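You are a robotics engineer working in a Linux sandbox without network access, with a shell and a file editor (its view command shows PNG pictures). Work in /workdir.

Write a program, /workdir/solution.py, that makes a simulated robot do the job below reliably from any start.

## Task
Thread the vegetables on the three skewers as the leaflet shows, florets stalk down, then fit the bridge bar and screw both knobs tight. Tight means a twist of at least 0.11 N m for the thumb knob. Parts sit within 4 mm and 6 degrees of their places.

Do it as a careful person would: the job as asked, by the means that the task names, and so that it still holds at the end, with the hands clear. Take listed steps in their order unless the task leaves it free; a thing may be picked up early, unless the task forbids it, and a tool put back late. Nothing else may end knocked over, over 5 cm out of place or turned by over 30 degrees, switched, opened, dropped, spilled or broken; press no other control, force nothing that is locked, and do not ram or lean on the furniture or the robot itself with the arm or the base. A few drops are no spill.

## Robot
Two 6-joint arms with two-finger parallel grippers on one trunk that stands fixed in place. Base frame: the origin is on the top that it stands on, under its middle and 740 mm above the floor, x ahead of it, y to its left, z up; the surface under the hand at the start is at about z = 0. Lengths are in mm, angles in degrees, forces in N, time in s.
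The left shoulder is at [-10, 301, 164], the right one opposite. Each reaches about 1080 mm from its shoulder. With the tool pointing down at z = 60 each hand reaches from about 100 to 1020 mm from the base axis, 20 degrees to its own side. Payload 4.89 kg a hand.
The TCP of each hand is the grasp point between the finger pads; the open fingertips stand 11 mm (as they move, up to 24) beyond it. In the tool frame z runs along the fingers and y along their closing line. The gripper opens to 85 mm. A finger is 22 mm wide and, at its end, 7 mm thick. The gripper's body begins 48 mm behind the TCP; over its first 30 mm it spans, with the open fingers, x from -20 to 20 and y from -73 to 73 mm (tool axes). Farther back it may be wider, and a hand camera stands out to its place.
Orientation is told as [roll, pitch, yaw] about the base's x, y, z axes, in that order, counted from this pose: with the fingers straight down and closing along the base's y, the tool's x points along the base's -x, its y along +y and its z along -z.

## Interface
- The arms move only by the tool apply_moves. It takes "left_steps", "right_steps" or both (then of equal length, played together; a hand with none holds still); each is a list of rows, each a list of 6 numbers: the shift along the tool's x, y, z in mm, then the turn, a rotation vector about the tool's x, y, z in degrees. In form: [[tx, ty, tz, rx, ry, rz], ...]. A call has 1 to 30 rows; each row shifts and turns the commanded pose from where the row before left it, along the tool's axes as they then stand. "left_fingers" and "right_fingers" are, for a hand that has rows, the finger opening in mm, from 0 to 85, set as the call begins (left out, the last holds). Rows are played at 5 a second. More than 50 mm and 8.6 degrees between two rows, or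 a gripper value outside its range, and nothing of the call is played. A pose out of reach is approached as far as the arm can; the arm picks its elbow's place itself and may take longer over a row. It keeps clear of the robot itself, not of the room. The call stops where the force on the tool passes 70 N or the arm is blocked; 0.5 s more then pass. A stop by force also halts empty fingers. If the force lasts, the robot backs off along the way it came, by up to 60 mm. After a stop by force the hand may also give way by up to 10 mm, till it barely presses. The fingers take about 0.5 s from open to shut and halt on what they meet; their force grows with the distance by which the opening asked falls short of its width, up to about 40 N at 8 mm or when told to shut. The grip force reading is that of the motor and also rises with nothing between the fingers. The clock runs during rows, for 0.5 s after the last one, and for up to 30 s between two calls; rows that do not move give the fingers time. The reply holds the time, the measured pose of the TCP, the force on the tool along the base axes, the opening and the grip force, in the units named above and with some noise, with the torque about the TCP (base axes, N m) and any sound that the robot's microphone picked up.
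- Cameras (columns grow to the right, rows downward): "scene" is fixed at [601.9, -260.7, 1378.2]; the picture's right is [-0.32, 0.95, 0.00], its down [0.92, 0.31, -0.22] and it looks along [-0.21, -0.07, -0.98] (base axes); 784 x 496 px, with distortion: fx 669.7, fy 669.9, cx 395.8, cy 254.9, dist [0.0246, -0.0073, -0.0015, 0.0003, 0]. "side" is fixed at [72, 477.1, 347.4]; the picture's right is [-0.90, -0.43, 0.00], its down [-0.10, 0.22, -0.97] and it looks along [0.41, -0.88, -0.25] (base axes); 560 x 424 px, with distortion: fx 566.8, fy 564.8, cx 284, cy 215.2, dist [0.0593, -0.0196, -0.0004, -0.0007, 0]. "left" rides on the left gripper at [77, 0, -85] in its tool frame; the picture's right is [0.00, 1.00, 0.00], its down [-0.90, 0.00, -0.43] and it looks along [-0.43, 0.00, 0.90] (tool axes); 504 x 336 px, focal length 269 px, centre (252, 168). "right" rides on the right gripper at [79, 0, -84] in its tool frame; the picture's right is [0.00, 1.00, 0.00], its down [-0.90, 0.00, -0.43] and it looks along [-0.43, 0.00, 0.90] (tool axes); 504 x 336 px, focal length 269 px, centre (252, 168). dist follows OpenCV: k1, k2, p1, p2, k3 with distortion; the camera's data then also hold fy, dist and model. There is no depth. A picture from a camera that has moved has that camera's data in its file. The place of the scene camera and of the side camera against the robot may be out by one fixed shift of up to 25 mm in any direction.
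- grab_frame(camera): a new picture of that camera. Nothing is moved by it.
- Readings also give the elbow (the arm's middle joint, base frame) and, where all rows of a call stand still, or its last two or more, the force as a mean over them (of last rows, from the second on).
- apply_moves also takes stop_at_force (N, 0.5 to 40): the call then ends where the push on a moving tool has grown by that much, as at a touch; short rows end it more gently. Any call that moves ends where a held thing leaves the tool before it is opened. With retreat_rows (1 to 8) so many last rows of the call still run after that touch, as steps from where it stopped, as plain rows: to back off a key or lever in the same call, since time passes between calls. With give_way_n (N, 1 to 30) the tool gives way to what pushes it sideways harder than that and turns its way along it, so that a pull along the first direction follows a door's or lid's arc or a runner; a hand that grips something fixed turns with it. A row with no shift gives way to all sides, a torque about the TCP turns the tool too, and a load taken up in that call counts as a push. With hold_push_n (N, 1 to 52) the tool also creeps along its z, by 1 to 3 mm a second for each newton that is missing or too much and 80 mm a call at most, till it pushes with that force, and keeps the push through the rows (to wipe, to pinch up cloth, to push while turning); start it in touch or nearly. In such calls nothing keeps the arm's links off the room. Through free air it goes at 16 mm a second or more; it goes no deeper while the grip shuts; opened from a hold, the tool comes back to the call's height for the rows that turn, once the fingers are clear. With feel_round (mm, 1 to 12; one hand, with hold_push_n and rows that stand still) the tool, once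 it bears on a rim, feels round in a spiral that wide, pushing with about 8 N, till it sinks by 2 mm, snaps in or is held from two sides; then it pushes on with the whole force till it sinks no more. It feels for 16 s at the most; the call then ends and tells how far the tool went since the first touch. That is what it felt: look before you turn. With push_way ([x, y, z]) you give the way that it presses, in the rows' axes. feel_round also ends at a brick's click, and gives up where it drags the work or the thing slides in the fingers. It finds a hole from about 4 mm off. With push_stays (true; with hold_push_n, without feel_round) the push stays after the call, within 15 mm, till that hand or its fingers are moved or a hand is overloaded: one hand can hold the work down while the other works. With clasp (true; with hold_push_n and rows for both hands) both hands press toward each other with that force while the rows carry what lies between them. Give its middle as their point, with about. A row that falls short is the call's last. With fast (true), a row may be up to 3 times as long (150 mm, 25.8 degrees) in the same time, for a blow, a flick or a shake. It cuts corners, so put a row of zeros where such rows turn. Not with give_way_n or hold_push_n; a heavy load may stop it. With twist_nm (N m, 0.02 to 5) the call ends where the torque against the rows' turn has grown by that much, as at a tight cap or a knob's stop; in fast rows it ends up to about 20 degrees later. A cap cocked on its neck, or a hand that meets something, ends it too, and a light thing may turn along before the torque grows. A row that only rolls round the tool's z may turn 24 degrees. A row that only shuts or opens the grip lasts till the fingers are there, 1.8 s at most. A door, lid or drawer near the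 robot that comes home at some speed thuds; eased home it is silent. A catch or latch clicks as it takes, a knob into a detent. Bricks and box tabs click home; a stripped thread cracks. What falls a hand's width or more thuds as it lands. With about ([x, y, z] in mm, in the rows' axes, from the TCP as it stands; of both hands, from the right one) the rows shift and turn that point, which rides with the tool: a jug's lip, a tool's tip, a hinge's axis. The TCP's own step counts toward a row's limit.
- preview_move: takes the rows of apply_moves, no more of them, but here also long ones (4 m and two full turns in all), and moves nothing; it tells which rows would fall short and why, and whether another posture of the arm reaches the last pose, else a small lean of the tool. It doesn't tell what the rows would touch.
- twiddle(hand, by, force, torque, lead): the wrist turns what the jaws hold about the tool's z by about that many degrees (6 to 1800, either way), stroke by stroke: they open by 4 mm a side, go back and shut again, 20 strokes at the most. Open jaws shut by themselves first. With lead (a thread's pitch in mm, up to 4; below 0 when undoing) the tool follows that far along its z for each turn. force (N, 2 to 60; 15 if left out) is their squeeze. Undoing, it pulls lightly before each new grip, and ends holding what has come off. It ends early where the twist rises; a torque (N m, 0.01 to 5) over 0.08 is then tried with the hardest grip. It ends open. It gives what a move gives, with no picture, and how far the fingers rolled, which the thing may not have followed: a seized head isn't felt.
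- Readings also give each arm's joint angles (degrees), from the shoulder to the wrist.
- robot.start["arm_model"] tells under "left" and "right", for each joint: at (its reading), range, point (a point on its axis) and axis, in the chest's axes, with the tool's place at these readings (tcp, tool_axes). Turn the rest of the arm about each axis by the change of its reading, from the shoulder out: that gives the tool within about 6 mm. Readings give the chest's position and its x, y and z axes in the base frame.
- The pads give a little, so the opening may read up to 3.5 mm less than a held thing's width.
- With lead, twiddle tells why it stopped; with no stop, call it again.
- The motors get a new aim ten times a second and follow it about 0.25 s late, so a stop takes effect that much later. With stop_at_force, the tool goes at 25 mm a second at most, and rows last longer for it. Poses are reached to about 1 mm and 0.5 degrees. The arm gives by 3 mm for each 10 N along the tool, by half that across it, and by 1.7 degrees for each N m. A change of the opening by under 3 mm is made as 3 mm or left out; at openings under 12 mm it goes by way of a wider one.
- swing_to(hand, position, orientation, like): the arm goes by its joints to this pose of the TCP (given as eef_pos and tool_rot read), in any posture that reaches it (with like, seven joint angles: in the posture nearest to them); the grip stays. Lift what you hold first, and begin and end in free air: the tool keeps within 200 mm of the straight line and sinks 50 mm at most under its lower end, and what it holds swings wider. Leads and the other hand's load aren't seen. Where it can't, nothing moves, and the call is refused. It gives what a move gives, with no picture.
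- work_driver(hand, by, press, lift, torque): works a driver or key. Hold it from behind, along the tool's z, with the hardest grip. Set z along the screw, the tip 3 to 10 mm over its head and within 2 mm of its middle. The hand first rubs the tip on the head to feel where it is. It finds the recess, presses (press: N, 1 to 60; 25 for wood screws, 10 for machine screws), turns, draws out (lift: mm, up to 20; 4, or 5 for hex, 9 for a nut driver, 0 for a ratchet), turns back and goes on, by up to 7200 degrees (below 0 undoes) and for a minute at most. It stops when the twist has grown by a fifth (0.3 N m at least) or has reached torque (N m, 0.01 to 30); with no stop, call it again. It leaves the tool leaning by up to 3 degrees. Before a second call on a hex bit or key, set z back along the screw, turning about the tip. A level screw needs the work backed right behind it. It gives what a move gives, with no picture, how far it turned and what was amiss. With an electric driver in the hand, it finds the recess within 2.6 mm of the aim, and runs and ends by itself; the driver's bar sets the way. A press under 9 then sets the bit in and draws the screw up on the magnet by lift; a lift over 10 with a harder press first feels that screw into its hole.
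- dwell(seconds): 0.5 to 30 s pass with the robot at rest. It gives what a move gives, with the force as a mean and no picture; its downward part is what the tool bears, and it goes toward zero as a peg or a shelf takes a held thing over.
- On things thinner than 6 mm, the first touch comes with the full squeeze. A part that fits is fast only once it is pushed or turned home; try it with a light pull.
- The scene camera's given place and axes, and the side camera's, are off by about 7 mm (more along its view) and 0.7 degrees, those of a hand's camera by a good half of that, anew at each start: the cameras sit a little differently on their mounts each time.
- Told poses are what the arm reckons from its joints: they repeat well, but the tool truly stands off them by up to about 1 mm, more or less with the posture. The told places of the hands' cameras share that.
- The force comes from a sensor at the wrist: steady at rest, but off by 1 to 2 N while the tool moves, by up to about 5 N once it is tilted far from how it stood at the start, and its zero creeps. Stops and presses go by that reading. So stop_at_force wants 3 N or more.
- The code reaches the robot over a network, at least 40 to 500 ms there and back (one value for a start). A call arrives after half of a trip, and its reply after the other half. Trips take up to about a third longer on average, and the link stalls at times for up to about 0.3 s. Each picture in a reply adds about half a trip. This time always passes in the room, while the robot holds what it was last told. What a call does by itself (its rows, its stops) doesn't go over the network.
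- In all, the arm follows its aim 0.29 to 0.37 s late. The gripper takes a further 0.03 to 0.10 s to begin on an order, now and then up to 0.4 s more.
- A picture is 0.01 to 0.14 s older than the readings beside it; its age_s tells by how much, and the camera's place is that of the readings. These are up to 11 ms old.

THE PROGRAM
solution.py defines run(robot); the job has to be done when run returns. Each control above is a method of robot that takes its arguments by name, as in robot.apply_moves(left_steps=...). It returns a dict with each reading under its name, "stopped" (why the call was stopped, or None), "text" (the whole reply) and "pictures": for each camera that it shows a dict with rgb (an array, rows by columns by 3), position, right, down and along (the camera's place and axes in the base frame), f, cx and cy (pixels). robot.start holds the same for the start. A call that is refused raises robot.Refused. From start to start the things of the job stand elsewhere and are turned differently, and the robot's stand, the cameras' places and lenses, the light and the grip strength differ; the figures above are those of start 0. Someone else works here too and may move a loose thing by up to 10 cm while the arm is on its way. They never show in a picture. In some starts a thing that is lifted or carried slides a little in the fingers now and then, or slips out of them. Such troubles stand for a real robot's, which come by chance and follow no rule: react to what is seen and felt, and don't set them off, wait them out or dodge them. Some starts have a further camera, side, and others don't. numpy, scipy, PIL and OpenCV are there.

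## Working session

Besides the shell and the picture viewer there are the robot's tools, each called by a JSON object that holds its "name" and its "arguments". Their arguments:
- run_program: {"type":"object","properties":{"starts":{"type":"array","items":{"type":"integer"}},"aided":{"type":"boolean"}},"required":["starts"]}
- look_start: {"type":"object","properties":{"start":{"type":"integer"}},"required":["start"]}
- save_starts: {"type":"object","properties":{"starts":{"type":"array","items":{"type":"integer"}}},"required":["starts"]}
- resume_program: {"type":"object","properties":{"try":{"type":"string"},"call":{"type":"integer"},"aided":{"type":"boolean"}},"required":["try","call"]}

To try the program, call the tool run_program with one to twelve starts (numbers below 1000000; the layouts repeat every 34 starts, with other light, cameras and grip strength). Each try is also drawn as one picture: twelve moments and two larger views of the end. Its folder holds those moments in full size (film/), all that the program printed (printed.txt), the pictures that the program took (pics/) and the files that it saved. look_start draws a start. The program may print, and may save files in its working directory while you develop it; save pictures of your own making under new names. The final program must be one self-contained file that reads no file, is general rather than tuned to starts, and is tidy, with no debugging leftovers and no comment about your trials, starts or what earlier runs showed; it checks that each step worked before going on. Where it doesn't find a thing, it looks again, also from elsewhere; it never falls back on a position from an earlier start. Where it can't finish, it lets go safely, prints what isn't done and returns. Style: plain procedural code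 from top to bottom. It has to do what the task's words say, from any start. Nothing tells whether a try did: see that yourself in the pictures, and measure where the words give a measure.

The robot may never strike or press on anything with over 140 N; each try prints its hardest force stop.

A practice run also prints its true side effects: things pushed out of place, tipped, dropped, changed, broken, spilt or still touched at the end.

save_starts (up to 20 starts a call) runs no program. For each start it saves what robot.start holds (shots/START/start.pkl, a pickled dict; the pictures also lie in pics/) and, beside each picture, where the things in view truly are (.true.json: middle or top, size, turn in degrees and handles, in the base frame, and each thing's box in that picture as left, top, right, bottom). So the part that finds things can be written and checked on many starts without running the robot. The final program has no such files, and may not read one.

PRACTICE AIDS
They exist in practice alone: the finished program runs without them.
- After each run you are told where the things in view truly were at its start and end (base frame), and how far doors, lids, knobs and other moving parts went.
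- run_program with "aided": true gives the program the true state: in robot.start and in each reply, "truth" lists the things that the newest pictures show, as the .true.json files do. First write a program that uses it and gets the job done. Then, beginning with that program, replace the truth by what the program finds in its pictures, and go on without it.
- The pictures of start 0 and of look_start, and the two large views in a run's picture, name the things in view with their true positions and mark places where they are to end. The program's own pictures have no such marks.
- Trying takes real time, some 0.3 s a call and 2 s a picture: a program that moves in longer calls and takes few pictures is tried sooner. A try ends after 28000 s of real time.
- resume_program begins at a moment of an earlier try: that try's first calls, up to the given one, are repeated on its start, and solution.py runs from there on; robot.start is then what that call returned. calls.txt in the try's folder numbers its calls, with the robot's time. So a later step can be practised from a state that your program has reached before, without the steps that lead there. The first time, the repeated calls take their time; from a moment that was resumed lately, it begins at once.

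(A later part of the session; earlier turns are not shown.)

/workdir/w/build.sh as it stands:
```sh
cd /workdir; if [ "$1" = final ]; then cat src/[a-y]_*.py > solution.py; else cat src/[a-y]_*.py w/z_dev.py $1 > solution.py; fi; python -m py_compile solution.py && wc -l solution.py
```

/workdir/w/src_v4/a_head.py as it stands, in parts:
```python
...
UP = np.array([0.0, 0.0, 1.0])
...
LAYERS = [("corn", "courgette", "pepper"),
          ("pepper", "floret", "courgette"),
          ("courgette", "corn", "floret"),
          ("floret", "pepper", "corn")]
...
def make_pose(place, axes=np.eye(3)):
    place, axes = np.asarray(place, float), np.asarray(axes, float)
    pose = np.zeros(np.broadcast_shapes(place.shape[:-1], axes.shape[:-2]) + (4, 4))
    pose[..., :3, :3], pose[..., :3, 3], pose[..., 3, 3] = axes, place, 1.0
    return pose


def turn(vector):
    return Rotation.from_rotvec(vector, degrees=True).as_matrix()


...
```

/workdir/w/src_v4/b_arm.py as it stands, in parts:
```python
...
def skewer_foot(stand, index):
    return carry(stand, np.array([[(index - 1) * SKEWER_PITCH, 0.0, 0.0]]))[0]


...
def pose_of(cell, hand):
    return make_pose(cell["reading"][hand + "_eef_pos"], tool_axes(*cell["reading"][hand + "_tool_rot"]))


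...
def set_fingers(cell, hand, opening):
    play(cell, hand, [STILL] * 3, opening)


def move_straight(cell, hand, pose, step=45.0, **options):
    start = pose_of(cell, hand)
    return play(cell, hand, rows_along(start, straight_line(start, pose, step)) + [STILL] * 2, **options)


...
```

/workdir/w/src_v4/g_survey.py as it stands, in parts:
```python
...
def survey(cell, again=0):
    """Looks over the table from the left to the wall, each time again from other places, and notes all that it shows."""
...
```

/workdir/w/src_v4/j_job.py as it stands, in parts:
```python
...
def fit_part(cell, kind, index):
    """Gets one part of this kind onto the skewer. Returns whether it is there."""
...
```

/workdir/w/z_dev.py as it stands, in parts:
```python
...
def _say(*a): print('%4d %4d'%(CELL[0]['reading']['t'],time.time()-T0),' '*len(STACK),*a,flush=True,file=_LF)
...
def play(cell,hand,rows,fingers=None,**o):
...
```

```bash
cd /workdir; cut -c1-300 runs/025_start13/log.txt
```

```text
1619   43   measure_stand [0.95][ 369.5 -535.3   -0. ] tilt 0.0 yaw -89.9 err [1.5 1.7 0. ] true tilt 0 yaw -90.0 v0
1624   84   twiddle 15.0 [370.0, -469.0, 139.8] [-0.1, -0.3, -106.9] [0.27, 0.07, 0.01] the twist at the wrist rose to the torque asked for 
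1660  167   wring [0.17, 0.31, 0.36, 0.13, 0.29, 0.38, 0.3, 0.02, 0.28, 0.3] [26.5, 26.5, 26.0, 26.0, 26.0, 26.5, 26.8, 26.5, 26.5, 26.5] [([369.0, -536.0], -91.0), ('', -24.0), ('', 162.0)]
1684  249   wring [0.36, 0.26, 0.12, 0.26, 0.28, 0.4, 0.38, 0.15, 0.19, 0.21] [26.5, 26.8, 26.5, 26.5, 26.5, 26.5, 26.8, 26.5, 26.5, 26.5] [([369.0, -535.0], -90.0), ('', -23.0), ('', 161.0)]
1708  336   wring [0.27, 0.27, 0.32, 0.15, 0.18, 0.23, 0.32, 0.25, 0.24, 0.11] [26.5, 26.8, 26.8, 26.5, 26.5, 26.5, 26.5, 26.5, 26.8, 26.5] [([370.0, -534.0], -91.0), ('', -24.0), ('', 147.0)]
1732  423   wring [0.08, 0.28, 0.3, 0.34, 0.27, 0.09, 0.24, 0.33, 0.33, 0.35] [26.5, 26.5, 26.5, 26.5, 26.8, 26.5, 26.5, 26.5, 26.5, 26.8] [([369.0, -534.0], -91.0), ('', -24.0), ('', 132.0)]
1757  509   wring [0.12, 0.24, 0.47, 0.3, 0.36, 0.23, 0.18, 0.43, 0.28, 0.41] [26.8, 26.0, 26.5, 26.5, 26.5, 26.8, 26.0, 26.5, 26.5, 26.5] [([369.0, -535.0], -91.0), ('', -24.0), ('', 129.0)]
1781  593   wring [0.25, 0.23, 0.27, 0.37, 0.41, 0.26, 0.14, 0.27, 0.27, 0.45] [26.8, 26.0, 26.5, 26.5, 26.5, 26.8, 26.5, 26.5, 26.5, 26.0] [([369.0, -535.0], -91.0), ('', -24.0), ('', 124.0)]
1786  596  try_knob True
1789  598   measure_stand [0.95][ 369.9 -531.8   -0. ] tilt 0.0 yaw -91.5 err [0.9 3.2 0. ] true tilt 0 yaw -91.0 v1
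1795  632   twiddle 0.0 [368.8, -597.8, 140.2] [0.0, 0.2, -95.1] [0.21, 0.0, 0.02] the twist at the wrist rose to the torque asked for 
1830  720   wring [0.39, 0.33, 0.35, 0.25, 0.05, 0.28, 0.29, 0.32, 0.31, 0.2] [26.5, 26.5, 26.5, 26.8, 26.5, 26.5, 26.5, 26.5, 26.8, 26.5] [([369.0, -534.0], -92.0), ('', -40.0), ('', 124.0)]
1854  799   wring [0.34, 0.37, 0.44, 0.37, 0.23, 0.14, 0.36, 0.37, 0.29, 0.19] [26.5, 26.5, 26.0, 26.8, 26.5, 26.5, 26.5, 26.0, 26.8, 26.8] [([370.0, -533.0], -91.0), ('', -41.0), ('', 124.0)]
1877  879   wring [0.1, 0.47, 0.3, 0.41, 0.16, 0.19, 0.35, 0.26, 0.42, 0.23] [26.0, 26.5, 26.5, 26.8, 26.8, 26.0, 26.5, 26.5, 26.5, 26.8] [([370.0, -532.0], -91.0), ('', -43.0), ('', 124.0)]
1882  881  try_knob True
```

```bash
cd /workdir; cat > solution.py <<'EOF'
import numpy as np
from scipy.spatial.transform import Rotation as R
STILL=[0.0]*6
def run(robot):
    H='right';S=[robot.start]
    def yaw(y0):
        r=robot.grab_frame(camera=H)
        return [(t['centre'][2],t['yaw']) for t in r.get('truth') or [] if t['name'][:4]=='thum' and abs(t['centre'][1]-y0)<30]
    def go(rows,f=None,**o):
        if f is not None: o[H+'_fingers']=f
        S[0]=robot.apply_moves(**{H+'_steps':rows},**o);return S[0]
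    def to(p,y):
        r=S[0];A=R.from_euler('xyz',r[H+'_tool_rot'],degrees=True).as_matrix()@np.diag([-1,1,-1.]);B=R.from_euler('z',y,degrees=True).as_matrix()@np.diag([-1,1,-1.])
        d=A.T@(np.array(p)-r[H+'_eef_pos']);w=R.from_matrix(A.T@B).as_rotvec(degrees=True)
        n=int(np.linalg.norm(d)/15)+1;m=int(np.linalg.norm(w)/8)+1
        go([list(d/n)+[0,0,0]]*n+[[0,0,0]+list(w/m)]*m+[STILL]*2)
    def sweep(p,sign,n,step):
        go([STILL]*3,40);to(p,-90+sign*45);r=go([STILL]*5,0);print('shut',r[H+'_torque'],r[H+'_wrist_force'],yaw(p[1]),file=F,flush=True)
        for k in range(n):
            r=go([[0,0,0,0,0,step*sign]]+[STILL])
            print('  ',sign,r[H+'_tool_rot'][2],r[H+'_torque'],r[H+'_wrist_force'],r[H+'_gripper_width'],yaw(p[1]),r.get('heard',''),file=F,flush=True)
        go([STILL]*3,40)
    F=open('log.txt','w')
    p=np.array(S[0][H+'_eef_pos'])
    sweep(p,-1,9,10)
    to(p+[0,0,45],-90);p=p+[0.5,132,0];to(p+[0,0,45],-90)
    for sign,n,st in((-1,9,10),(-1,9,10),(1,9,10),(1,9,10),(1,9,10),(1,9,10),(-1,9,10),(-1,9,10)): sweep(p,sign,n,st)
    to(p+[0,0,45],-90)
EOF
```

```text
(no output)
```

{"name": "resume_program", "arguments": {"try": "021_start13", "call": 626, "aided": true}}

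```text
start 13: the program ran to its end; ended at 1897 s after 210 calls; force stops 0; side effects: none; picture: runs/026_start13/film.png
truly, at the start (base frame, mm): roasting stand middle [368.0, -540.0, 62.0], turned -90.0 degrees; corn cob round middle [184.0, -210.0, 17.0], turned 146.0 degrees; pepper square middle [147.0, -608.0, 6.0], turned 156.0 degrees; courgette round middle [223.0, -358.0, 18.0], turned -135.0 degrees; cored floret middle [389.0, -762.0, 24.0], turned -84.0 degrees; courgette round middle [218.0, -290.0, 18.0], turned -122.0 degrees; cored floret middle [100.0, -779.0, 16.0], turned -80.0 degrees; corn cob round middle [527.0, -260.0, 11.0], turned 2.0 degrees; pepper square middle [269.0, -567.0, 6.0], turned 19.0 degrees; pepper square middle [222.0, -662.0, 6.0], turned 12.0 degrees; courgette round middle [469.0, -413.0, 10.0], turned -66.0 degrees; cored floret middle [489.0, -810.0, 24.0], turned 147.0 degrees; corn cob round middle [327.0, -379.0, 16.0], turned -176.0 degrees; bridge bar middle [468.0, -565.0, 5.0], turned -87.0 degrees; thumb knob middle [231.0, -488.0, 9.0], turned -54.0 degrees; thumb knob middle [210.0, -789.0, 9.0], turned 179.0 degrees
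truly, at the end (base frame, mm): roasting stand middle [369.0, -535.0, 62.0], turned -90.0 degrees; corn cob round middle [368.0, -602.0, 91.0], turned 62.0 degrees; pepper square middle [369.0, -469.0, 44.0], turned -91.0 degrees; courgette round middle [368.0, -602.0, 38.0], turned -25.0 degrees; cored floret middle [368.0, -535.0, 52.0], turned 8.0 degrees; courgette round middle [368.0, -469.0, 60.0], turned -178.0 degrees; cored floret middle [369.0, -470.0, 86.0], turned -167.0 degrees; corn cob round middle [368.0, -536.0, 79.0], turned 103.0 degrees; pepper square middle [368.0, -602.0, 22.0], turned 91.0 degrees; pepper square middle [369.0, -536.0, 96.0], turned -1.0 degrees; courgette round middle [369.0, -535.0, 26.0], turned -140.0 degrees; cored floret middle [369.0, -601.0, 64.0], turned -80.0 degrees; corn cob round middle [369.0, -469.0, 27.0], turned 61.0 degrees; bridge bar middle [369.0, -534.0, 107.0], turned -91.0 degrees; thumb knob middle [368.0, -601.0, 121.0], turned 66.0 degrees; thumb knob middle [369.0, -469.0, 121.0], turned -18.0 degrees
```

```bash
cd /workdir; cat runs/026_start13/log.txt
```

```text
shut [0.14, 0.09, 0.01] [2.2, -3.6, -1.4] [(120.0, -23.0)]
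   -1 -125.5 [0.17, 0.07, -0.16] [0.5, -1.1, -1.7] 26.5 [(120.0, -14.0)] 
   -1 -115.2 [0.19, 0.07, -0.06] [-0.3, -0.6, -1.2] 26.5 [(120.0, -4.0)] 
   -1 -104.9 [0.28, 0.06, -0.06] [-0.5, -1.5, -1.5] 26.5 [(120.0, 7.0)] 
   -1 -94.9 [0.23, 0.0, -0.06] [-3.4, -3.1, -1.9] 26.5 [(120.0, 17.0)] 
   -1 -84.8 [0.04, 0.11, -0.02] [-3.0, -1.9, -2.0] 26.5 [(120.0, 27.0)] 
   -1 -74.8 [0.18, 0.07, -0.02] [-3.5, -3.1, -1.8] 26.5 [(120.0, 37.0)] 
   -1 -64.8 [0.19, 0.12, -0.04] [-2.7, -2.8, -1.8] 26.5 [(121.0, 47.0)] 
   -1 -55.1 [0.24, 0.16, -0.03] [-2.9, -3.5, -1.6] 26.5 [(121.0, 56.0)] 
   -1 -44.9 [0.24, 0.13, -0.03] [-3.1, -3.7, -1.7] 26.5 [(121.0, 67.0)] 
shut [0.14, 0.13, 0.03] [2.8, -3.0, -1.2] [(120.0, -151.0)]
   -1 -125.5 [0.09, 0.11, -0.01] [0.0, -0.5, 2.1] 26.5 [(120.0, -141.0)] 
   -1 -115.5 [0.13, 0.06, 0.0] [-0.2, -1.0, 2.0] 26.5 [(120.0, -132.0)] 
   -1 -105.3 [0.09, 0.06, 0.0] [0.2, -1.3, 1.6] 26.5 [(120.0, -121.0)] 
   -1 -95.4 [0.17, 0.01, -0.04] [-2.3, 1.8, 2.3] 26.5 [(120.0, -111.0)] 
   -1 -85.5 [0.14, 0.03, -0.05] [-5.4, -0.7, 2.2] 26.5 [(120.0, -101.0)] 
   -1 -75.1 [0.28, 0.06, -0.01] [-5.0, -1.3, 2.3] 26.5 [(120.0, -91.0)] 
   -1 -65.3 [0.31, 0.08, 0.0] [-4.6, -1.7, 2.2] 26.5 [(120.0, -81.0)] 
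   -1 -55.3 [0.3, 0.12, -0.02] [-4.5, -1.6, 2.3] 26.5 [(120.0, -71.0)] 
   -1 -45.6 [0.2, 0.04, -0.04] [-5.5, -2.2, 2.0] 26.5 [(120.0, -62.0)] 
shut [0.16, 0.12, -0.01] [0.4, -1.1, -0.9] [(120.0, -62.0)]
   -1 -124.6 [0.21, 0.05, 0.01] [-0.5, -0.6, -1.5] 26.5 [(121.0, -51.0)] 
   -1 -114.6 [0.12, 0.07, 0.02] [-0.9, 0.0, -0.6] 26.5 [(121.0, -42.0)] 
   -1 -104.6 [0.32, -0.06, -0.02] [-4.7, 3.0, 0.8] 26.5 [(121.0, -32.0)] 
   -1 -94.9 [0.17, -0.07, -0.01] [-3.1, 3.3, -0.5] 26.5 [(121.0, -22.0)] 
   -1 -84.8 [0.3, 0.06, -0.02] [-3.6, 2.0, -0.1] 26.5 [(121.0, -12.0)] 
   -1 -74.9 [0.1, 0.09, 0.0] [-4.7, 1.4, -0.4] 26.5 [(121.0, -2.0)] 
   -1 -64.7 [0.25, 0.09, -0.03] [-3.9, 0.2, -0.8] 26.5 [(121.0, 8.0)] 
   -1 -54.6 [0.2, 0.11, 0.0] [-2.3, 2.8, -0.2] 26.5 [(121.0, 18.0)] 
   -1 -44.8 [0.19, 0.15, -0.01] [-2.1, 2.3, -1.1] 26.5 [(121.0, 28.0)] 
shut [0.2, 0.1, -0.01] [0.1, -0.7, -1.7] [(121.0, 28.0)]
   1 -55.1 [0.26, 0.07, -0.01] [1.3, -1.1, -1.5] 26.5 [(121.0, 18.0)] 
   1 -65.0 [0.24, 0.08, 0.02] [4.8, 1.1, -1.8] 26.5 [(121.0, 8.0)] 
   1 -74.8 [0.23, 0.09, 0.01] [4.6, 0.8, -1.9] 26.5 [(121.0, -2.0)] 
   1 -84.7 [0.19, 0.15, 0.03] [4.8, 1.2, -1.4] 26.5 [(121.0, -12.0)] 
   1 -95.0 [0.18, 0.09, 0.02] [4.9, 1.0, -1.7] 26.5 [(121.0, -22.0)] 
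   1 -104.9 [0.18, 0.09, 0.02] [4.2, 1.1, -1.8] 26.5 [(121.0, -32.0)] 
   1 -114.9 [0.26, 0.11, 0.03] [3.9, 0.8, -1.8] 26.5 [(121.0, -42.0)] 
   1 -124.9 [0.4, 0.21, 0.02] [4.5, 0.4, -1.9] 26.5 [(121.0, -52.0)] 
   1 -134.7 [0.22, 0.12, 0.02] [4.6, 0.4, -1.4] 26.5 [(120.0, -62.0)] 
shut [0.26, 0.05, 0.0] [2.6, 0.2, -1.0] [(120.0, -62.0)]
   1 -55.1 [0.15, -0.05, 0.03] [0.1, -0.7, -1.4] 26.5 [(120.0, -72.0)] 
   1 -65.2 [0.06, -0.05, 0.07] [-0.1, -0.4, -1.6] 26.5 [(120.0, -82.0)] 
   1 -75.2 [0.25, 0.05, 0.06] [0.3, -1.3, -1.9] 26.5 [(120.0, -92.0)] 
   1 -84.9 [0.22, 0.09, 0.18] [3.9, 0.4, -1.2] 26.5 [(120.0, -102.0)] 
   1 -94.9 [0.26, 0.09, 0.21] [4.5, 0.4, -2.0] 26.5 [(120.0, -112.0)] 
   1 -104.6 [0.23, 0.03, 0.34] [3.8, 0.0, -1.3] 26.5 [(120.0, -121.0)] 
   1 -114.4 [0.31, 0.05, 0.41] [3.6, -1.5, -1.6] 26.0 [(120.0, -128.0)] 
   1 -124.3 [0.13, -0.02, 0.42] [4.7, -0.2, -1.4] 26.5 [(120.0, -131.0)] 
   1 -134.5 [0.07, 0.07, 0.26] [2.6, -1.3, -1.3] 26.8 [(120.0, -136.0)] 
shut [0.23, 0.11, 0.01] [-1.4, -3.4, -1.9] [(120.0, -136.0)]
   1 -54.4 [0.08, 0.19, 0.2] [-0.5, -0.8, 0.0] 26.8 [(120.0, -146.0)] 
   1 -64.5 [0.16, 0.04, 0.21] [0.2, -0.9, -1.4] 26.8 [(120.0, -149.0)] 
   1 -74.6 [0.31, -0.05, 0.17] [0.2, -1.6, -0.7] 26.5 [(120.0, -151.0)] 
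   1 -84.3 [0.24, 0.15, 0.34] [1.1, -1.8, -2.0] 26.5 [(120.0, -153.0)] 
   1 -94.6 [0.34, 0.08, 0.3] [1.0, -2.6, -1.6] 26.5 [(120.0, -159.0)] 
   1 -104.2 [0.25, 0.06, 0.25] [1.1, -1.1, -1.8] 26.5 [(120.0, -163.0)] 
   1 -114.2 [0.16, -0.16, 0.42] [-0.3, -1.6, -1.4] 26.8 [(120.0, -164.0)] 
   1 -124.4 [0.31, 0.17, 0.21] [4.7, -1.4, -2.1] 26.8 [(120.0, -166.0)] 
   1 -134.5 [0.23, 0.07, 0.24] [0.8, -1.9, -1.9] 26.0 [(120.0, -166.0)] 
shut [0.26, 0.09, -0.11] [-0.6, -1.8, -1.4] [(120.0, -166.0)]
   1 -54.7 [0.23, -0.07, 0.14] [-0.1, -2.4, -1.6] 26.5 [(120.0, -172.0)] 
   1 -64.5 [0.14, 0.01, 0.42] [-0.1, -1.2, -0.9] 26.5 [(120.0, -172.0)] 
   1 -74.6 [0.14, 0.04, 0.29] [-0.9, -0.6, -0.8] 26.5 [(120.0, -172.0)] 
   1 -84.4 [0.13, 0.13, 0.34] [1.3, -0.9, -1.2] 26.8 [(120.0, -176.0)] 
   1 -94.8 [0.23, -0.14, 0.13] [-0.5, -0.2, 0.8] 26.5 [(120.0, -176.0)] 
   1 -104.6 [0.17, -0.18, 0.2] [-0.8, -1.0, 0.0] 26.5 [(120.0, -176.0)] 
   1 -114.4 [0.09, -0.13, 0.31] [2.0, 0.4, -0.9] 26.5 [(120.0, -178.0)] 
   1 -124.5 [0.08, -0.02, 0.45] [0.5, -1.1, -2.2] 26.5 [(120.0, -178.0)] 
   1 -134.5 [0.14, 0.09, 0.19] [1.8, -1.6, -1.4] 26.8 [(120.0, -179.0)] 
shut [0.05, -0.14, 0.03] [-1.4, 0.1, -0.6] [(120.0, -178.0)]
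   -1 -125.1 [0.2, 0.09, -0.12] [-1.1, -0.8, -1.3] 26.5 [(120.0, -178.0)] 
   -1 -115.2 [0.02, -0.01, -0.22] [-1.1, 0.7, -0.8] 26.5 [(120.0, -178.0)] 
   -1 -104.9 [0.22, 0.02, -0.05] [-2.5, 2.1, -0.5] 26.5 [(120.0, -168.0)] 
   -1 -95.1 [0.23, 0.03, -0.05] [-2.6, 2.0, -0.7] 26.5 [(120.0, -158.0)] 
   -1 -85.0 [0.18, -0.02, -0.06] [-4.5, 0.6, -1.2] 26.5 [(120.0, -148.0)] 
   -1 -75.0 [0.27, 0.14, -0.03] [-2.4, 2.0, -0.4] 26.5 [(120.0, -138.0)] 
   -1 -65.2 [0.18, 0.03, -0.03] [-2.4, 2.1, -0.2] 26.5 [(120.0, -128.0)] 
   -1 -54.9 [0.22, -0.07, -0.03] [-5.3, 0.0, -0.8] 26.5 [(120.0, -118.0)] 
   -1 -45.0 [0.25, 0.05, -0.02] [-2.4, 1.3, -0.4] 26.5 [(120.0, -108.0)] 
shut [0.12, -0.06, 0.01] [1.8, -3.2, -0.4] [(120.0, -108.0)]
   -1 -125.1 [-0.12, -0.07, 0.02] [2.0, -3.6, 0.7] 26.5 [(120.0, -98.0)] 
   -1 -115.1 [0.2, 0.11, -0.02] [2.5, -4.5, 0.6] 26.5 [(120.0, -88.0)] 
   -1 -104.8 [0.16, 0.03, 0.01] [2.2, -4.6, 0.8] 26.5 [(120.0, -78.0)] 
   -1 -95.2 [0.14, 0.11, -0.01] [2.7, -4.4, 0.5] 26.5 [(120.0, -68.0)] 
   -1 -84.8 [0.23, -0.01, 0.02] [1.8, -4.7, 0.8] 26.5 [(120.0, -58.0)] 
   -1 -75.0 [0.17, -0.03, -0.01] [2.0, -4.6, 1.0] 26.5 [(121.0, -48.0)] 
   -1 -64.8 [0.23, -0.17, -0.02] [1.1, -4.5, 0.1] 26.5 [(121.0, -38.0)] 
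   -1 -55.0 [0.07, 0.0, 0.0] [1.9, -4.0, 0.5] 26.5 [(121.0, -28.0)] 
   -1 -45.1 [0.28, -0.05, -0.02] [2.2, -4.7, 0.4] 26.5 [(121.0, -18.0)] 
```

```bash
cd /workdir; cat > w/x_torque2.py <<'EOF'


def _knob(cell,hand,index):
    T=cell['robot'].grab_frame(camera=hand).get('truth') or []
    return [(t['centre'][2],t['yaw']) for t in T if t['name'][:4]=='thum' and t['centre'][2]>50 and abs(t['centre'][1]-skewer_foot(cell['stand'],index)[1])<30]
def _sweep(cell,hand,tool,index,sign):
    move_straight(cell,hand,make_pose(tool[:3,3],turn(sign*45*UP)@tool[:3,:3]));play(cell,hand,[STILL]*5,0);o=[]
    for k in range(9):
        play(cell,hand,[[0,0,0,0,0,10*sign],STILL]);o.append((cell['reading'][hand+'_torque'][2],*(_knob(cell,hand,index)+[(0,0)])[0]))
    _say('SWEEP',sign,' '.join('%.2f/%d/%d'%x for x in o));set_fingers(cell,hand,42)
_turn_knob=turn_knob
def turn_knob(cell,hand):
    index=LOG['job'][1];tool=pose_of(cell,hand);_say('before',_knob(cell,hand,index))
    _turn_knob(cell,hand);_say('after',_knob(cell,hand,index))
    tool[:3,3]=pose_of(cell,hand)[:3,3]
    for sign in (1,-1,-1,1,1,1): _sweep(cell,hand,tool,index,sign)
def do_job(cell):
    if not survey(cell,0): return
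    cell['stacks']=[[l[i] for l in LAYERS] for i in range(3)]
    cell['bar_on']=True
    for index in (0,2): fit_part(cell,'knob',index)
EOF
sh w/build.sh w/x_torque2.py
```

```text
1731 solution.py
```

{"name": "run_program", "arguments": {"starts": [13,2], "aided": true}}

```text
start 13: the program ran to its end; ended at 947 s after 426 calls; force stops 0; side effects: none; picture: runs/027_start13/film.png
truly, at the start (base frame, mm): roasting stand middle [368.0, -540.0, 62.0], turned -90.0 degrees; corn cob round middle [184.0, -210.0, 17.0], turned 146.0 degrees; pepper square middle [147.0, -608.0, 6.0], turned 156.0 degrees; courgette round middle [223.0, -358.0, 18.0], turned -135.0 degrees; cored floret middle [389.0, -762.0, 24.0], turned -84.0 degrees; courgette round middle [218.0, -290.0, 18.0], turned -122.0 degrees; cored floret middle [100.0, -779.0, 16.0], turned -80.0 degrees; corn cob round middle [527.0, -260.0, 11.0], turned 2.0 degrees; pepper square middle [269.0, -567.0, 6.0], turned 19.0 degrees; pepper square middle [222.0, -662.0, 6.0], turned 12.0 degrees; courgette round middle [469.0, -413.0, 10.0], turned -66.0 degrees; cored floret middle [489.0, -810.0, 24.0], turned 147.0 degrees; corn cob round middle [327.0, -379.0, 16.0], turned -176.0 degrees; bridge bar middle [468.0, -565.0, 5.0], turned -87.0 degrees; thumb knob middle [231.0, -488.0, 9.0], turned -54.0 degrees; thumb knob middle [210.0, -789.0, 9.0], turned 179.0 degrees
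truly, at the end (base frame, mm): roasting stand middle [367.0, -531.0, 62.0], turned -97.0 degrees; corn cob round middle [184.0, -210.0, 17.0], turned 146.0 degrees; pepper square middle [147.0, -608.0, 6.0], turned 156.0 degrees; courgette round middle [223.0, -358.0, 18.0], turned -135.0 degrees; cored floret middle [389.0, -762.0, 24.0], turned -84.0 degrees; courgette round middle [218.0, -290.0, 18.0], turned -122.0 degrees; cored floret middle [100.0, -779.0, 16.0], turned -80.0 degrees; corn cob round middle [527.0, -260.0, 11.0], turned 2.0 degrees; pepper square middle [269.0, -567.0, 6.0], turned 19.0 degrees; pepper square middle [222.0, -662.0, 6.0], turned 12.0 degrees; courgette round middle [469.0, -413.0, 10.0], turned -66.0 degrees; cored floret middle [489.0, -810.0, 24.0], turned 147.0 degrees; corn cob round middle [327.0, -379.0, 16.0], turned -176.0 degrees; bridge bar middle [468.0, -565.0, 5.0], turned -87.0 degrees; thumb knob middle [359.0, -597.0, 120.0], turned -33.0 degrees; thumb knob middle [375.0, -466.0, 120.0], turned -110.0 degrees
Not done: left knob, right knob
real 695 s cpu 14 s

start 2: the program ran to its end; ended at 737 s after 401 calls; force stops 0; side effects: none; picture: runs/027_start2/film.png
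truly, at the start (base frame, mm): roasting stand middle [359.0, -118.0, 62.0], turned -90.0 degrees; corn cob round middle [460.0, -27.0, 11.0], turned 166.0 degrees; pepper square middle [296.0, -327.0, 14.0], turned -90.0 degrees; courgette round middle [482.0, 235.0, 10.0], turned -28.0 degrees; cored floret middle [532.0, -428.0, 16.0], turned -172.0 degrees; courgette round middle [405.0, 91.0, 18.0], turned 4.0 degrees; cored floret middle [271.0, -425.0, 24.0], turned -171.0 degrees; corn cob round middle [197.0, 92.0, 11.0], turned 93.0 degrees; pepper square middle [239.0, -226.0, 6.0], turned -94.0 degrees; pepper square middle [464.0, -480.0, 6.0], turned -32.0 degrees; courgette round middle [194.0, -49.0, 10.0], turned 93.0 degrees; cored floret middle [486.0, -250.0, 16.0], turned -162.0 degrees; corn cob round middle [399.0, 188.0, 11.0], turned -36.0 degrees; bridge bar middle [468.0, -140.0, 5.0], turned -90.0 degrees; thumb knob middle [260.0, -75.0, 9.0], turned 22.0 degrees; thumb knob middle [161.0, -144.0, 9.0], turned -122.0 degrees
truly, at the end (base frame, mm): roasting stand middle [361.0, -112.0, 62.0], turned -93.0 degrees; corn cob round middle [460.0, -27.0, 11.0], turned 166.0 degrees; pepper square middle [296.0, -327.0, 14.0], turned -90.0 degrees; courgette round middle [482.0, 235.0, 10.0], turned -28.0 degrees; cored floret middle [532.0, -428.0, 16.0], turned -172.0 degrees; courgette round middle [405.0, 91.0, 18.0], turned 4.0 degrees; cored floret middle [271.0, -425.0, 24.0], turned -171.0 degrees; corn cob round middle [197.0, 92.0, 11.0], turned 93.0 degrees; pepper square middle [239.0, -226.0, 6.0], turned -94.0 degrees; pepper square middle [464.0, -480.0, 6.0], turned -32.0 degrees; courgette round middle [194.0, -49.0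, 10.0], turned 93.0 degrees; cored floret middle [486.0, -250.0, 16.0], turned -162.0 degrees; corn cob round middle [399.0, 188.0, 11.0], turned -36.0 degrees; bridge bar middle [468.0, -140.0, 5.0], turned -90.0 degrees; thumb knob middle [365.0, -46.0, 120.0], turned -108.0 degrees; thumb knob middle [357.0, -178.0, 120.0], turned -31.0 degrees
Not done: left knob, right knob
real 571 s cpu 13 s
```

```bash
cd /workdir; for r in runs/027_*; do echo $r; grep "===\|SWEEP\|twiddle\|before\|after\|enter\|EXTRA" $r/log.txt | cut -c1-220; done
```

```text
runs/027_start13
  92   46  === knob on 0
 231  144   enter True spin 180 aim [0. 0.] (0.6,0.5)0.4 (-0.4,-0.9)0.8 (-1.6,-0.6)1.4 (-2.6,0.2)0.6 (-1.5,-3.0)2.0 (-2.3,-1.9)6.1
 231  145   before [(126.0, -103.0)]
 231  179   twiddle 720.0 [367.6, -473.5, 142.4] [0.07, -0.03, 0.01] None 
 274  214   twiddle 720.0 [367.2, -473.0, 139.8] [0.03, -0.05, -0.01] None 
 323  257   twiddle 669.0 [366.5, -473.4, 137.1] [-0.1, -0.06, 0.0] the twist at the wrist rose to the torque asked for 
 381  257   after [(120.0, -99.0)]
 410  281   SWEEP 1 0.37/120/-102 0.15/120/-102 0.29/120/-102 0.37/120/-102 0.45/120/-102 0.23/120/-102 0.16/120/-102 0.44/120/-102 0.35/120/-103
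 437  303   SWEEP -1 -0.13/120/-93 -0.06/120/-83 -0.03/120/-73 -0.01/120/-63 -0.01/121/-53 -0.01/121/-43 -0.01/121/-33 0.02/121/-23 -0.02/121/-13
 465  324   SWEEP -1 -0.04/121/-4 0.00/121/6 -0.03/121/16 -0.02/121/26 -0.03/121/36 0.00/121/46 -0.03/121/56 -0.01/121/66 -0.02/121/76
 491  343   SWEEP 1 0.00/121/66 -0.01/121/56 0.02/121/47 0.00/121/36 -0.02/121/27 -0.02/121/16 -0.02/121/6 -0.01/121/-4 -0.01/121/-14
 520  364   SWEEP 1 -0.02/121/-23 -0.01/121/-34 -0.02/121/-44 0.01/121/-54 0.00/120/-64 0.01/120/-74 0.06/120/-84 0.11/120/-94 0.39/120/-103
 547  387   SWEEP 1 0.40/120/-103 0.27/120/-103 0.21/120/-103 0.34/120/-103 0.39/120/-103 0.31/120/-103 0.18/120/-103 0.39/120/-104 0.37/120/-104
 555  391  === knob on 2
 608  427   enter True spin 180 aim [-1.4 -0.9] (-1.2,-1.0)1.5 (-2.5,-1.0)6.4
 608  428   before [(126.0, -27.0)]
 608  456   twiddle 720.0 [365.4, -605.6, 142.6] [0.09, -0.1, 0.01] None 
 652  491   twiddle 720.0 [364.6, -605.1, 140.1] [0.05, 0.0, -0.03] None 
 701  532   twiddle 669.0 [363.9, -605.6, 138.3] [0.0, 0.0, 0.0] the twist at the wrist rose to the torque asked for 
 759  533   after [(120.0, -25.0)]
 788  558   SWEEP 1 0.29/120/-27 0.17/120/-27 0.23/120/-27 0.34/120/-28 0.41/120/-28 0.24/120/-28 0.18/120/-27 0.35/120/-28 0.43/120/-28
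 813  581   SWEEP -1 -0.12/120/-18 -0.08/120/-8 -0.02/120/2 -0.03/120/12 -0.05/121/22 -0.02/121/32 -0.01/121/42 -0.02/121/51 -0.01/121/61
 842  603   SWEEP -1 -0.05/121/70 -0.04/121/80 0.01/121/90 -0.02/121/100 -0.01/121/110 -0.03/121/120 -0.01/121/130 -0.04/121/140 -0.01/121/150
 869  629   SWEEP 1 -0.01/121/140 0.00/121/130 -0.01/121/120 0.00/121/110 0.02/121/100 -0.02/121/90 -0.01/121/79 -0.02/121/69 -0.02/121/59
 898  655   SWEEP 1 -0.02/121/49 0.00/121/39 -0.01/121/29 0.01/121/19 -0.02/120/9 -0.02/120/-1 0.07/120/-11 0.08/120/-21 0.39/120/-28
 926  684   SWEEP 1 0.32/120/-28 0.17/120/-28 0.26/120/-28 0.36/120/-29 0.41/120/-30 0.31/120/-30 0.21/120/-31 0.39/120/-32 0.31/120/-33
runs/027_start2
  45   26  === knob on 0
  93   60   enter True spin 0 aim [0. 0.] (0.3,-0.1)1.6 (-0.8,1.1)0.4 (0.1,-1.3)6.1
  93   60   before [(126.0, -104.0)]
  93   97   twiddle 720.0 [357.9, -51.7, 143.9] [0.02, 0.05, 0.0] None 
 144  137   twiddle 720.0 [357.3, -51.6, 142.4] [-0.03, 0.03, -0.02] None 
 195  179   twiddle 720.0 [357.1, -51.0, 139.6] [0.01, 0.04, 0.0] None 
 248  189   twiddle 13.0 [356.9, -51.5, 139.8] [-0.02, 0.0, -0.01] the twist at the wrist rose to the torque asked for 
 261  190   after [(120.0, -101.0)]
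 276  208   SWEEP 1 0.30/120/-104 0.34/120/-104 0.41/120/-104 0.24/120/-104 0.24/120/-104 0.27/120/-104 0.46/120/-104 0.31/120/-104 0.13/120/-104
 292  224   SWEEP -1 -0.12/120/-95 -0.06/120/-85 -0.02/120/-74 0.01/120/-64 -0.02/121/-54 -0.03/121/-45 -0.01/121/-35 -0.05/121/-25 -0.04/121/-14
 310  243   SWEEP -1 -0.02/121/-4 -0.02/121/6 -0.01/121/16 -0.04/121/26 -0.02/121/37 -0.02/121/47 -0.01/121/57 -0.02/121/67 -0.05/121/77
 326  260   SWEEP 1 0.00/121/67 0.03/121/57 0.00/121/47 0.01/121/37 0.02/121/27 0.00/121/17 0.01/121/8 0.01/121/-2 0.01/121/-12
 344  275   SWEEP 1 0.01/121/-21 0.01/121/-31 0.00/121/-41 -0.01/121/-51 0.02/120/-62 0.02/120/-71 0.02/120/-81 0.10/120/-91 0.13/120/-101
 363  292   SWEEP 1 0.26/120/-104 0.34/120/-104 0.39/120/-104 0.22/120/-104 0.22/120/-104 0.31/120/-104 0.39/120/-104 0.32/120/-104 0.12/120/-104
 369  295  === knob on 2
 448  346   enter True spin 0 aim [ 0.2 -0.7] (0.4,-1.1)6.2
 448  346   before [(126.0, -27.0)]
 448  375   twiddle 720.0 [358.9, -183.8, 143.2] [-0.05, -0.03, -0.01] None 
 499  411   twiddle 720.0 [357.8, -183.8, 142.5] [0.03, 0.01, -0.02] None 
 551  453   twiddle 720.0 [358.3, -183.9, 141.2] [-0.02, 0.01, -0.01] None 
 609  462   twiddle 0.0 [358.2, -184.2, 141.4] [0.02, -0.04, -0.02] the twist at the wrist rose to the torque asked for 
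 621  462   after [(120.0, -25.0)]
 636  478   SWEEP 1 0.42/120/-27 0.43/120/-27 0.38/120/-27 0.13/120/-27 0.30/120/-27 0.35/120/-27 0.45/120/-27 0.24/120/-27 0.20/120/-27
 652  494   SWEEP -1 -0.11/120/-17 -0.06/120/-7 0.00/120/3 -0.02/120/13 -0.02/121/23 -0.01/121/33 -0.02/121/43 -0.02/121/53 0.00/121/63
 670  512   SWEEP -1 -0.04/121/73 -0.02/121/83 -0.01/121/93 -0.04/121/103 -0.01/121/113 -0.02/121/123 -0.03/121/133 -0.04/121/143 -0.03/121/153
 687  529   SWEEP 1 -0.01/121/144 0.01/121/134 0.01/121/123 0.01/121/113 0.00/121/104 0.01/121/94 0.01/121/84 0.00/121/73 0.01/121/64
 704  547   SWEEP 1 0.01/121/54 0.01/121/44 0.02/121/34 0.03/121/24 0.03/120/14 -0.01/120/4 0.05/120/-6 0.12/120/-16 0.15/120/-25
 723  564   SWEEP 1 0.43/120/-27 0.40/120/-28 0.38/120/-29 0.21/120/-29 0.29/120/-29 0.35/120/-29 0.46/120/-30 0.35/120/-31 0.21/120/-31
```

```bash
cd /workdir; cat > solution.py <<'EOF'
import numpy as np
from scipy.spatial.transform import Rotation as R
STILL=[0.0]*6
def run(robot):
    H='right';S=[robot.start];F=open('log.txt','w')
    def yaw():
        r=robot.grab_frame(camera=H)
        return [(t['name'][:4],t['centre'][2],t['yaw']) for t in r.get('truth') or [] if t['name'][:4] in('thum','roas')]
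    def go(rows,f=None,**o):
        if f is not None: o[H+'_fingers']=f
        S[0]=robot.apply_moves(**{H+'_steps':rows},**o);return S[0]
    def to(p,y):
        r=S[0];A=R.from_euler('xyz',r[H+'_tool_rot'],degrees=True).as_matrix()@np.diag([-1,1,-1.]);B=R.from_euler('z',y,degrees=True).as_matrix()@np.diag([-1,1,-1.])
        d=A.T@(np.array(p)-r[H+'_eef_pos']);w=R.from_matrix(A.T@B).as_rotvec(degrees=True)
        n=int(np.linalg.norm(d)/15)+1;m=int(np.linalg.norm(w)/8)+1
        go([list(d/n)+[0,0,0]]*n+[[0,0,0]+list(w/m)]*m+[STILL]*2)
    def static(p):
        go([STILL]*3,40);to(p,-90);y0=yaw();r=go([STILL]*5,0);o=[r[H+'_torque'][2]]
        for k in range(12): o.append(go([[0,0,0,0,0,-0.5]])[H+'_torque'][2])
        y1=yaw();o2=[]
        for k in range(16): o2.append(go([[0,0,0,0,0,0.75]])[H+'_torque'][2])
        go([STILL]*3,40);print('static',y0,o,y1,o2,yaw(),sep='\n   ',file=F,flush=True)
    def stroke(p,n=1,row=9,rows=10):
      for _ in range(n):
        go([STILL]*3,40);to(p,-45);go([STILL]*5,0);r=go([[0,0,0,0,0,row]]*rows);go([STILL]*3,40)
        print('stroke',row,r[H+'_torque'][2],yaw(),r.get('heard',''),file=F,flush=True)
    def over(p): to(np.r_[S[0][H+'_eef_pos'][:2],185],-90);to(p+[0,0,45],-90)
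    p2=np.array(S[0][H+'_eef_pos'])+[0,1,0];p1=p2+[0.5,132,0]
    static(p2);over(p1);static(p1)
    stroke(p1,3);static(p1);stroke(p1,3,22.5,4);static(p1)
    over(p2);static(p2);stroke(p2,2);stroke(p2,2,22.5,4);static(p2);over(p1);static(p1);stroke(p1,6,22.5,4);static(p1);over(p1)
EOF
```

```text
(no output)
```

{"name": "resume_program", "arguments": {"try": "021_start13", "call": 626, "aided": true}}

```text
start 13: the program ran to its end; ended at 2226 s after 384 calls; force stops 0; side effects: none; picture: runs/028_start13/film.png
truly, at the start (base frame, mm): roasting stand middle [368.0, -540.0, 62.0], turned -90.0 degrees; corn cob round middle [184.0, -210.0, 17.0], turned 146.0 degrees; pepper square middle [147.0, -608.0, 6.0], turned 156.0 degrees; courgette round middle [223.0, -358.0, 18.0], turned -135.0 degrees; cored floret middle [389.0, -762.0, 24.0], turned -84.0 degrees; courgette round middle [218.0, -290.0, 18.0], turned -122.0 degrees; cored floret middle [100.0, -779.0, 16.0], turned -80.0 degrees; corn cob round middle [527.0, -260.0, 11.0], turned 2.0 degrees; pepper square middle [269.0, -567.0, 6.0], turned 19.0 degrees; pepper square middle [222.0, -662.0, 6.0], turned 12.0 degrees; courgette round middle [469.0, -413.0, 10.0], turned -66.0 degrees; cored floret middle [489.0, -810.0, 24.0], turned 147.0 degrees; corn cob round middle [327.0, -379.0, 16.0], turned -176.0 degrees; bridge bar middle [468.0, -565.0, 5.0], turned -87.0 degrees; thumb knob middle [231.0, -488.0, 9.0], turned -54.0 degrees; thumb knob middle [210.0, -789.0, 9.0], turned 179.0 degrees
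truly, at the end (base frame, mm): roasting stand middle [324.0, -517.0, 62.0], turned -132.0 degrees; corn cob round middle [279.0, -567.0, 91.0], turned 21.0 degrees; pepper square middle [369.0, -468.0, 44.0], turned -133.0 degrees; courgette round middle [280.0, -567.0, 38.0], turned -66.0 degrees; cored floret middle [324.0, -516.0, 52.0], turned -33.0 degrees; courgette round middle [367.0, -468.0, 60.0], turned 140.0 degrees; cored floret middle [367.0, -468.0, 86.0], turned 152.0 degrees; corn cob round middle [324.0, -518.0, 79.0], turned 63.0 degrees; pepper square middle [280.0, -567.0, 22.0], turned 50.0 degrees; pepper square middle [324.0, -518.0, 96.0], turned -41.0 degrees; courgette round middle [324.0, -518.0, 26.0], turned 179.0 degrees; cored floret middle [281.0, -567.0, 64.0], turned -121.0 degrees; corn cob round middle [368.0, -469.0, 27.0], turned 20.0 degrees; bridge bar middle [325.0, -517.0, 107.0], turned -132.0 degrees; thumb knob middle [280.0, -567.0, 120.0], turned -69.0 degrees; thumb knob middle [368.0, -468.0, 120.0], turned 99.0 degrees
```

```bash
cd /workdir; cat runs/028_start13/log.txt
```

```text
static
   [('roas', 62.0, -90.0), ('thum', 120.0, -23.0), ('thum', 120.0, -151.0)]
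   [0.1, -0.2, -0.03, -0.21, -0.04, -0.16, -0.17, -0.24, -0.2, -0.2, -0.15, -0.16, -0.23]
   [('roas', 62.0, -90.0), ('thum', 120.0, -18.0), ('thum', 120.0, -151.0)]
   [0.15, 0.21, 0.24, 0.09, 0.16, 0.28, 0.12, 0.14, 0.28, 0.25, 0.31, 0.3, 0.17, 0.25, 0.16, 0.35]
   [('roas', 62.0, -90.0), ('thum', 120.0, -27.0), ('thum', 120.0, -152.0)]
static
   [('roas', 62.0, -90.0), ('thum', 120.0, -27.0), ('thum', 120.0, -152.0)]
   [-0.01, 0.01, -0.07, -0.04, -0.02, 0.01, 0.03, -0.05, -0.06, -0.06, 0.0, -0.04, -0.04]
   [('roas', 62.0, -90.0), ('thum', 120.0, -28.0), ('thum', 120.0, -146.0)]
   [-0.01, 0.1, 0.02, 0.01, 0.12, 0.09, 0.12, 0.07, 0.08, 0.05, 0.06, 0.03, 0.05, 0.03, 0.06, 0.07]
   [('roas', 62.0, -90.0), ('thum', 120.0, -28.0), ('thum', 120.0, -158.0)]
stroke 9 0.33 [('roas', 62.0, -90.0), ('thum', 120.0, -28.0), ('thum', 120.0, 155.0)] 
stroke 9 0.35 [('roas', 62.0, -90.0), ('thum', 120.0, -28.0), ('thum', 120.0, 154.0)] 
stroke 9 0.29 [('roas', 62.0, -90.0), ('thum', 120.0, -28.0), ('thum', 120.0, 154.0)] 
static
   [('roas', 62.0, -90.0), ('thum', 120.0, -28.0), ('thum', 120.0, 154.0)]
   [0.1, -0.11, -0.18, -0.26, -0.34, -0.26, -0.33, -0.33, -0.32, -0.32, -0.32, -0.37, -0.08]
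   [('roas', 62.0, -90.0), ('thum', 120.0, -27.0), ('thum', 120.0, 156.0)]
   [0.3, 0.32, 0.32, 0.31, 0.25, 0.3, 0.35, 0.33, 0.31, 0.43, 0.24, 0.17, 0.33, 0.29, 0.21, 0.45]
   [('roas', 62.0, -90.0), ('thum', 120.0, -27.0), ('thum', 120.0, 152.0)]
stroke 22.5 0.27 [('roas', 62.0, -101.0), ('thum', 120.0, -38.0), ('thum', 120.0, 141.0)] 
stroke 22.5 0.19 [('roas', 62.0, -106.0), ('thum', 120.0, -43.0), ('thum', 120.0, 131.0)] 
stroke 22.5 0.43 [('roas', 62.0, -115.0), ('thum', 120.0, -53.0), ('thum', 120.0, 121.0)] 
static
   [('roas', 62.0, -115.0), ('thum', 120.0, -53.0), ('thum', 120.0, 121.0)]
   [0.07, -0.27, -0.27, -0.21, -0.18, -0.32, -0.29, -0.25, -0.2, -0.03, -0.26, -0.23, -0.3]
   [('roas', 62.0, -115.0), ('thum', 120.0, -52.0), ('thum', 120.0, 123.0)]
   [0.2, 0.35, 0.18, 0.36, 0.33, 0.2, 0.41, 0.43, 0.45, 0.45, 0.41, 0.43, 0.46, 0.41, 0.28, 0.48]
   [('roas', 62.0, -115.0), ('thum', 120.0, -53.0), ('thum', 120.0, 120.0)]
static
   [('roas', 62.0, -115.0), ('thum', 120.0, -53.0), ('thum', 120.0, 120.0)]
   [0.01, 0.01, 0.02, 0.01, 0.01, 0.0, 0.0, 0.01, 0.01, 0.02, 0.02, 0.02, 0.03]
   [('roas', 62.0, -115.0), ('thum', 120.0, -53.0), ('thum', 120.0, 120.0)]
   [0.03, 0.03, 0.03, 0.02, 0.03, 0.02, 0.02, 0.0, 0.0, 0.02, 0.03, 0.01, 0.0, 0.01, 0.0, 0.0]
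   [('roas', 62.0, -115.0), ('thum', 120.0, -53.0), ('thum', 120.0, 120.0)]
stroke 9 0.0 [('roas', 62.0, -115.0), ('thum', 120.0, -53.0), ('thum', 120.0, 120.0)] 
stroke 9 0.01 [('roas', 62.0, -115.0), ('thum', 120.0, -53.0), ('thum', 120.0, 120.0)] 
stroke 22.5 0.02 [('roas', 62.0, -115.0), ('thum', 120.0, -53.0), ('thum', 120.0, 120.0)] 
stroke 22.5 0.03 [('roas', 62.0, -115.0), ('thum', 120.0, -53.0), ('thum', 120.0, 120.0)] 
static
   [('roas', 62.0, -115.0), ('thum', 120.0, -53.0), ('thum', 120.0, 120.0)]
   [0.03, 0.01, 0.02, 0.01, 0.02, 0.02, 0.01, 0.0, 0.02, 0.02, 0.02, 0.01, 0.01]
   [('roas', 62.0, -115.0), ('thum', 120.0, -53.0), ('thum', 120.0, 120.0)]
   [0.01, -0.01, -0.01, 0.01, -0.01, 0.01, 0.04, 0.04, 0.01, 0.01, 0.0, 0.0, 0.01, -0.01, -0.02, -0.01]
   [('roas', 62.0, -115.0), ('thum', 120.0, -53.0), ('thum', 120.0, 120.0)]
static
   [('roas', 62.0, -115.0), ('thum', 120.0, -53.0), ('thum', 120.0, 120.0)]
   [0.09, -0.19, -0.17, -0.25, -0.06, -0.27, -0.17, -0.2, -0.3, -0.22, -0.28, -0.16, -0.14]
   [('roas', 62.0, -116.0), ('thum', 120.0, -53.0), ('thum', 120.0, 122.0)]
   [0.07, 0.32, 0.28, 0.34, 0.38, 0.35, 0.39, 0.38, 0.42, 0.39, 0.47, 0.42, 0.5, 0.42, 0.48, 0.48]
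   [('roas', 62.0, -116.0), ('thum', 120.0, -53.0), ('thum', 120.0, 121.0)]
stroke 22.5 0.13 [('roas', 62.0, -121.0), ('thum', 120.0, -58.0), ('thum', 120.0, 111.0)] 
stroke 22.5 0.35 [('roas', 62.0, -121.0), ('thum', 120.0, -58.0), ('thum', 120.0, 110.0)] 
stroke 22.5 0.34 [('roas', 62.0, -121.0), ('thum', 120.0, -58.0), ('thum', 120.0, 110.0)] 
stroke 22.5 0.17 [('roas', 62.0, -132.0), ('thum', 120.0, -69.0), ('thum', 120.0, 100.0)] 
stroke 22.5 0.25 [('roas', 62.0, -132.0), ('thum', 120.0, -69.0), ('thum', 120.0, 99.0)] 
stroke 22.5 0.17 [('roas', 62.0, -132.0), ('thum', 120.0, -69.0), ('thum', 120.0, 99.0)] 
static
   [('roas', 62.0, -132.0), ('thum', 120.0, -69.0), ('thum', 120.0, 99.0)]
   [-0.09, -0.31, -0.45, -0.48, -0.22, -0.09, -0.43, -0.45, -0.42, -0.28, -0.24, -0.4, -0.35]
   [('roas', 62.0, -132.0), ('thum', 120.0, -69.0), ('thum', 120.0, 101.0)]
   [0.17, 0.14, 0.13, 0.02, 0.12, 0.12, 0.24, 0.05, 0.19, 0.2, 0.23, 0.22, 0.08, 0.27, 0.24, 0.2]
   [('roas', 62.0, -132.0), ('thum', 120.0, -69.0), ('thum', 120.0, 99.0)]
```

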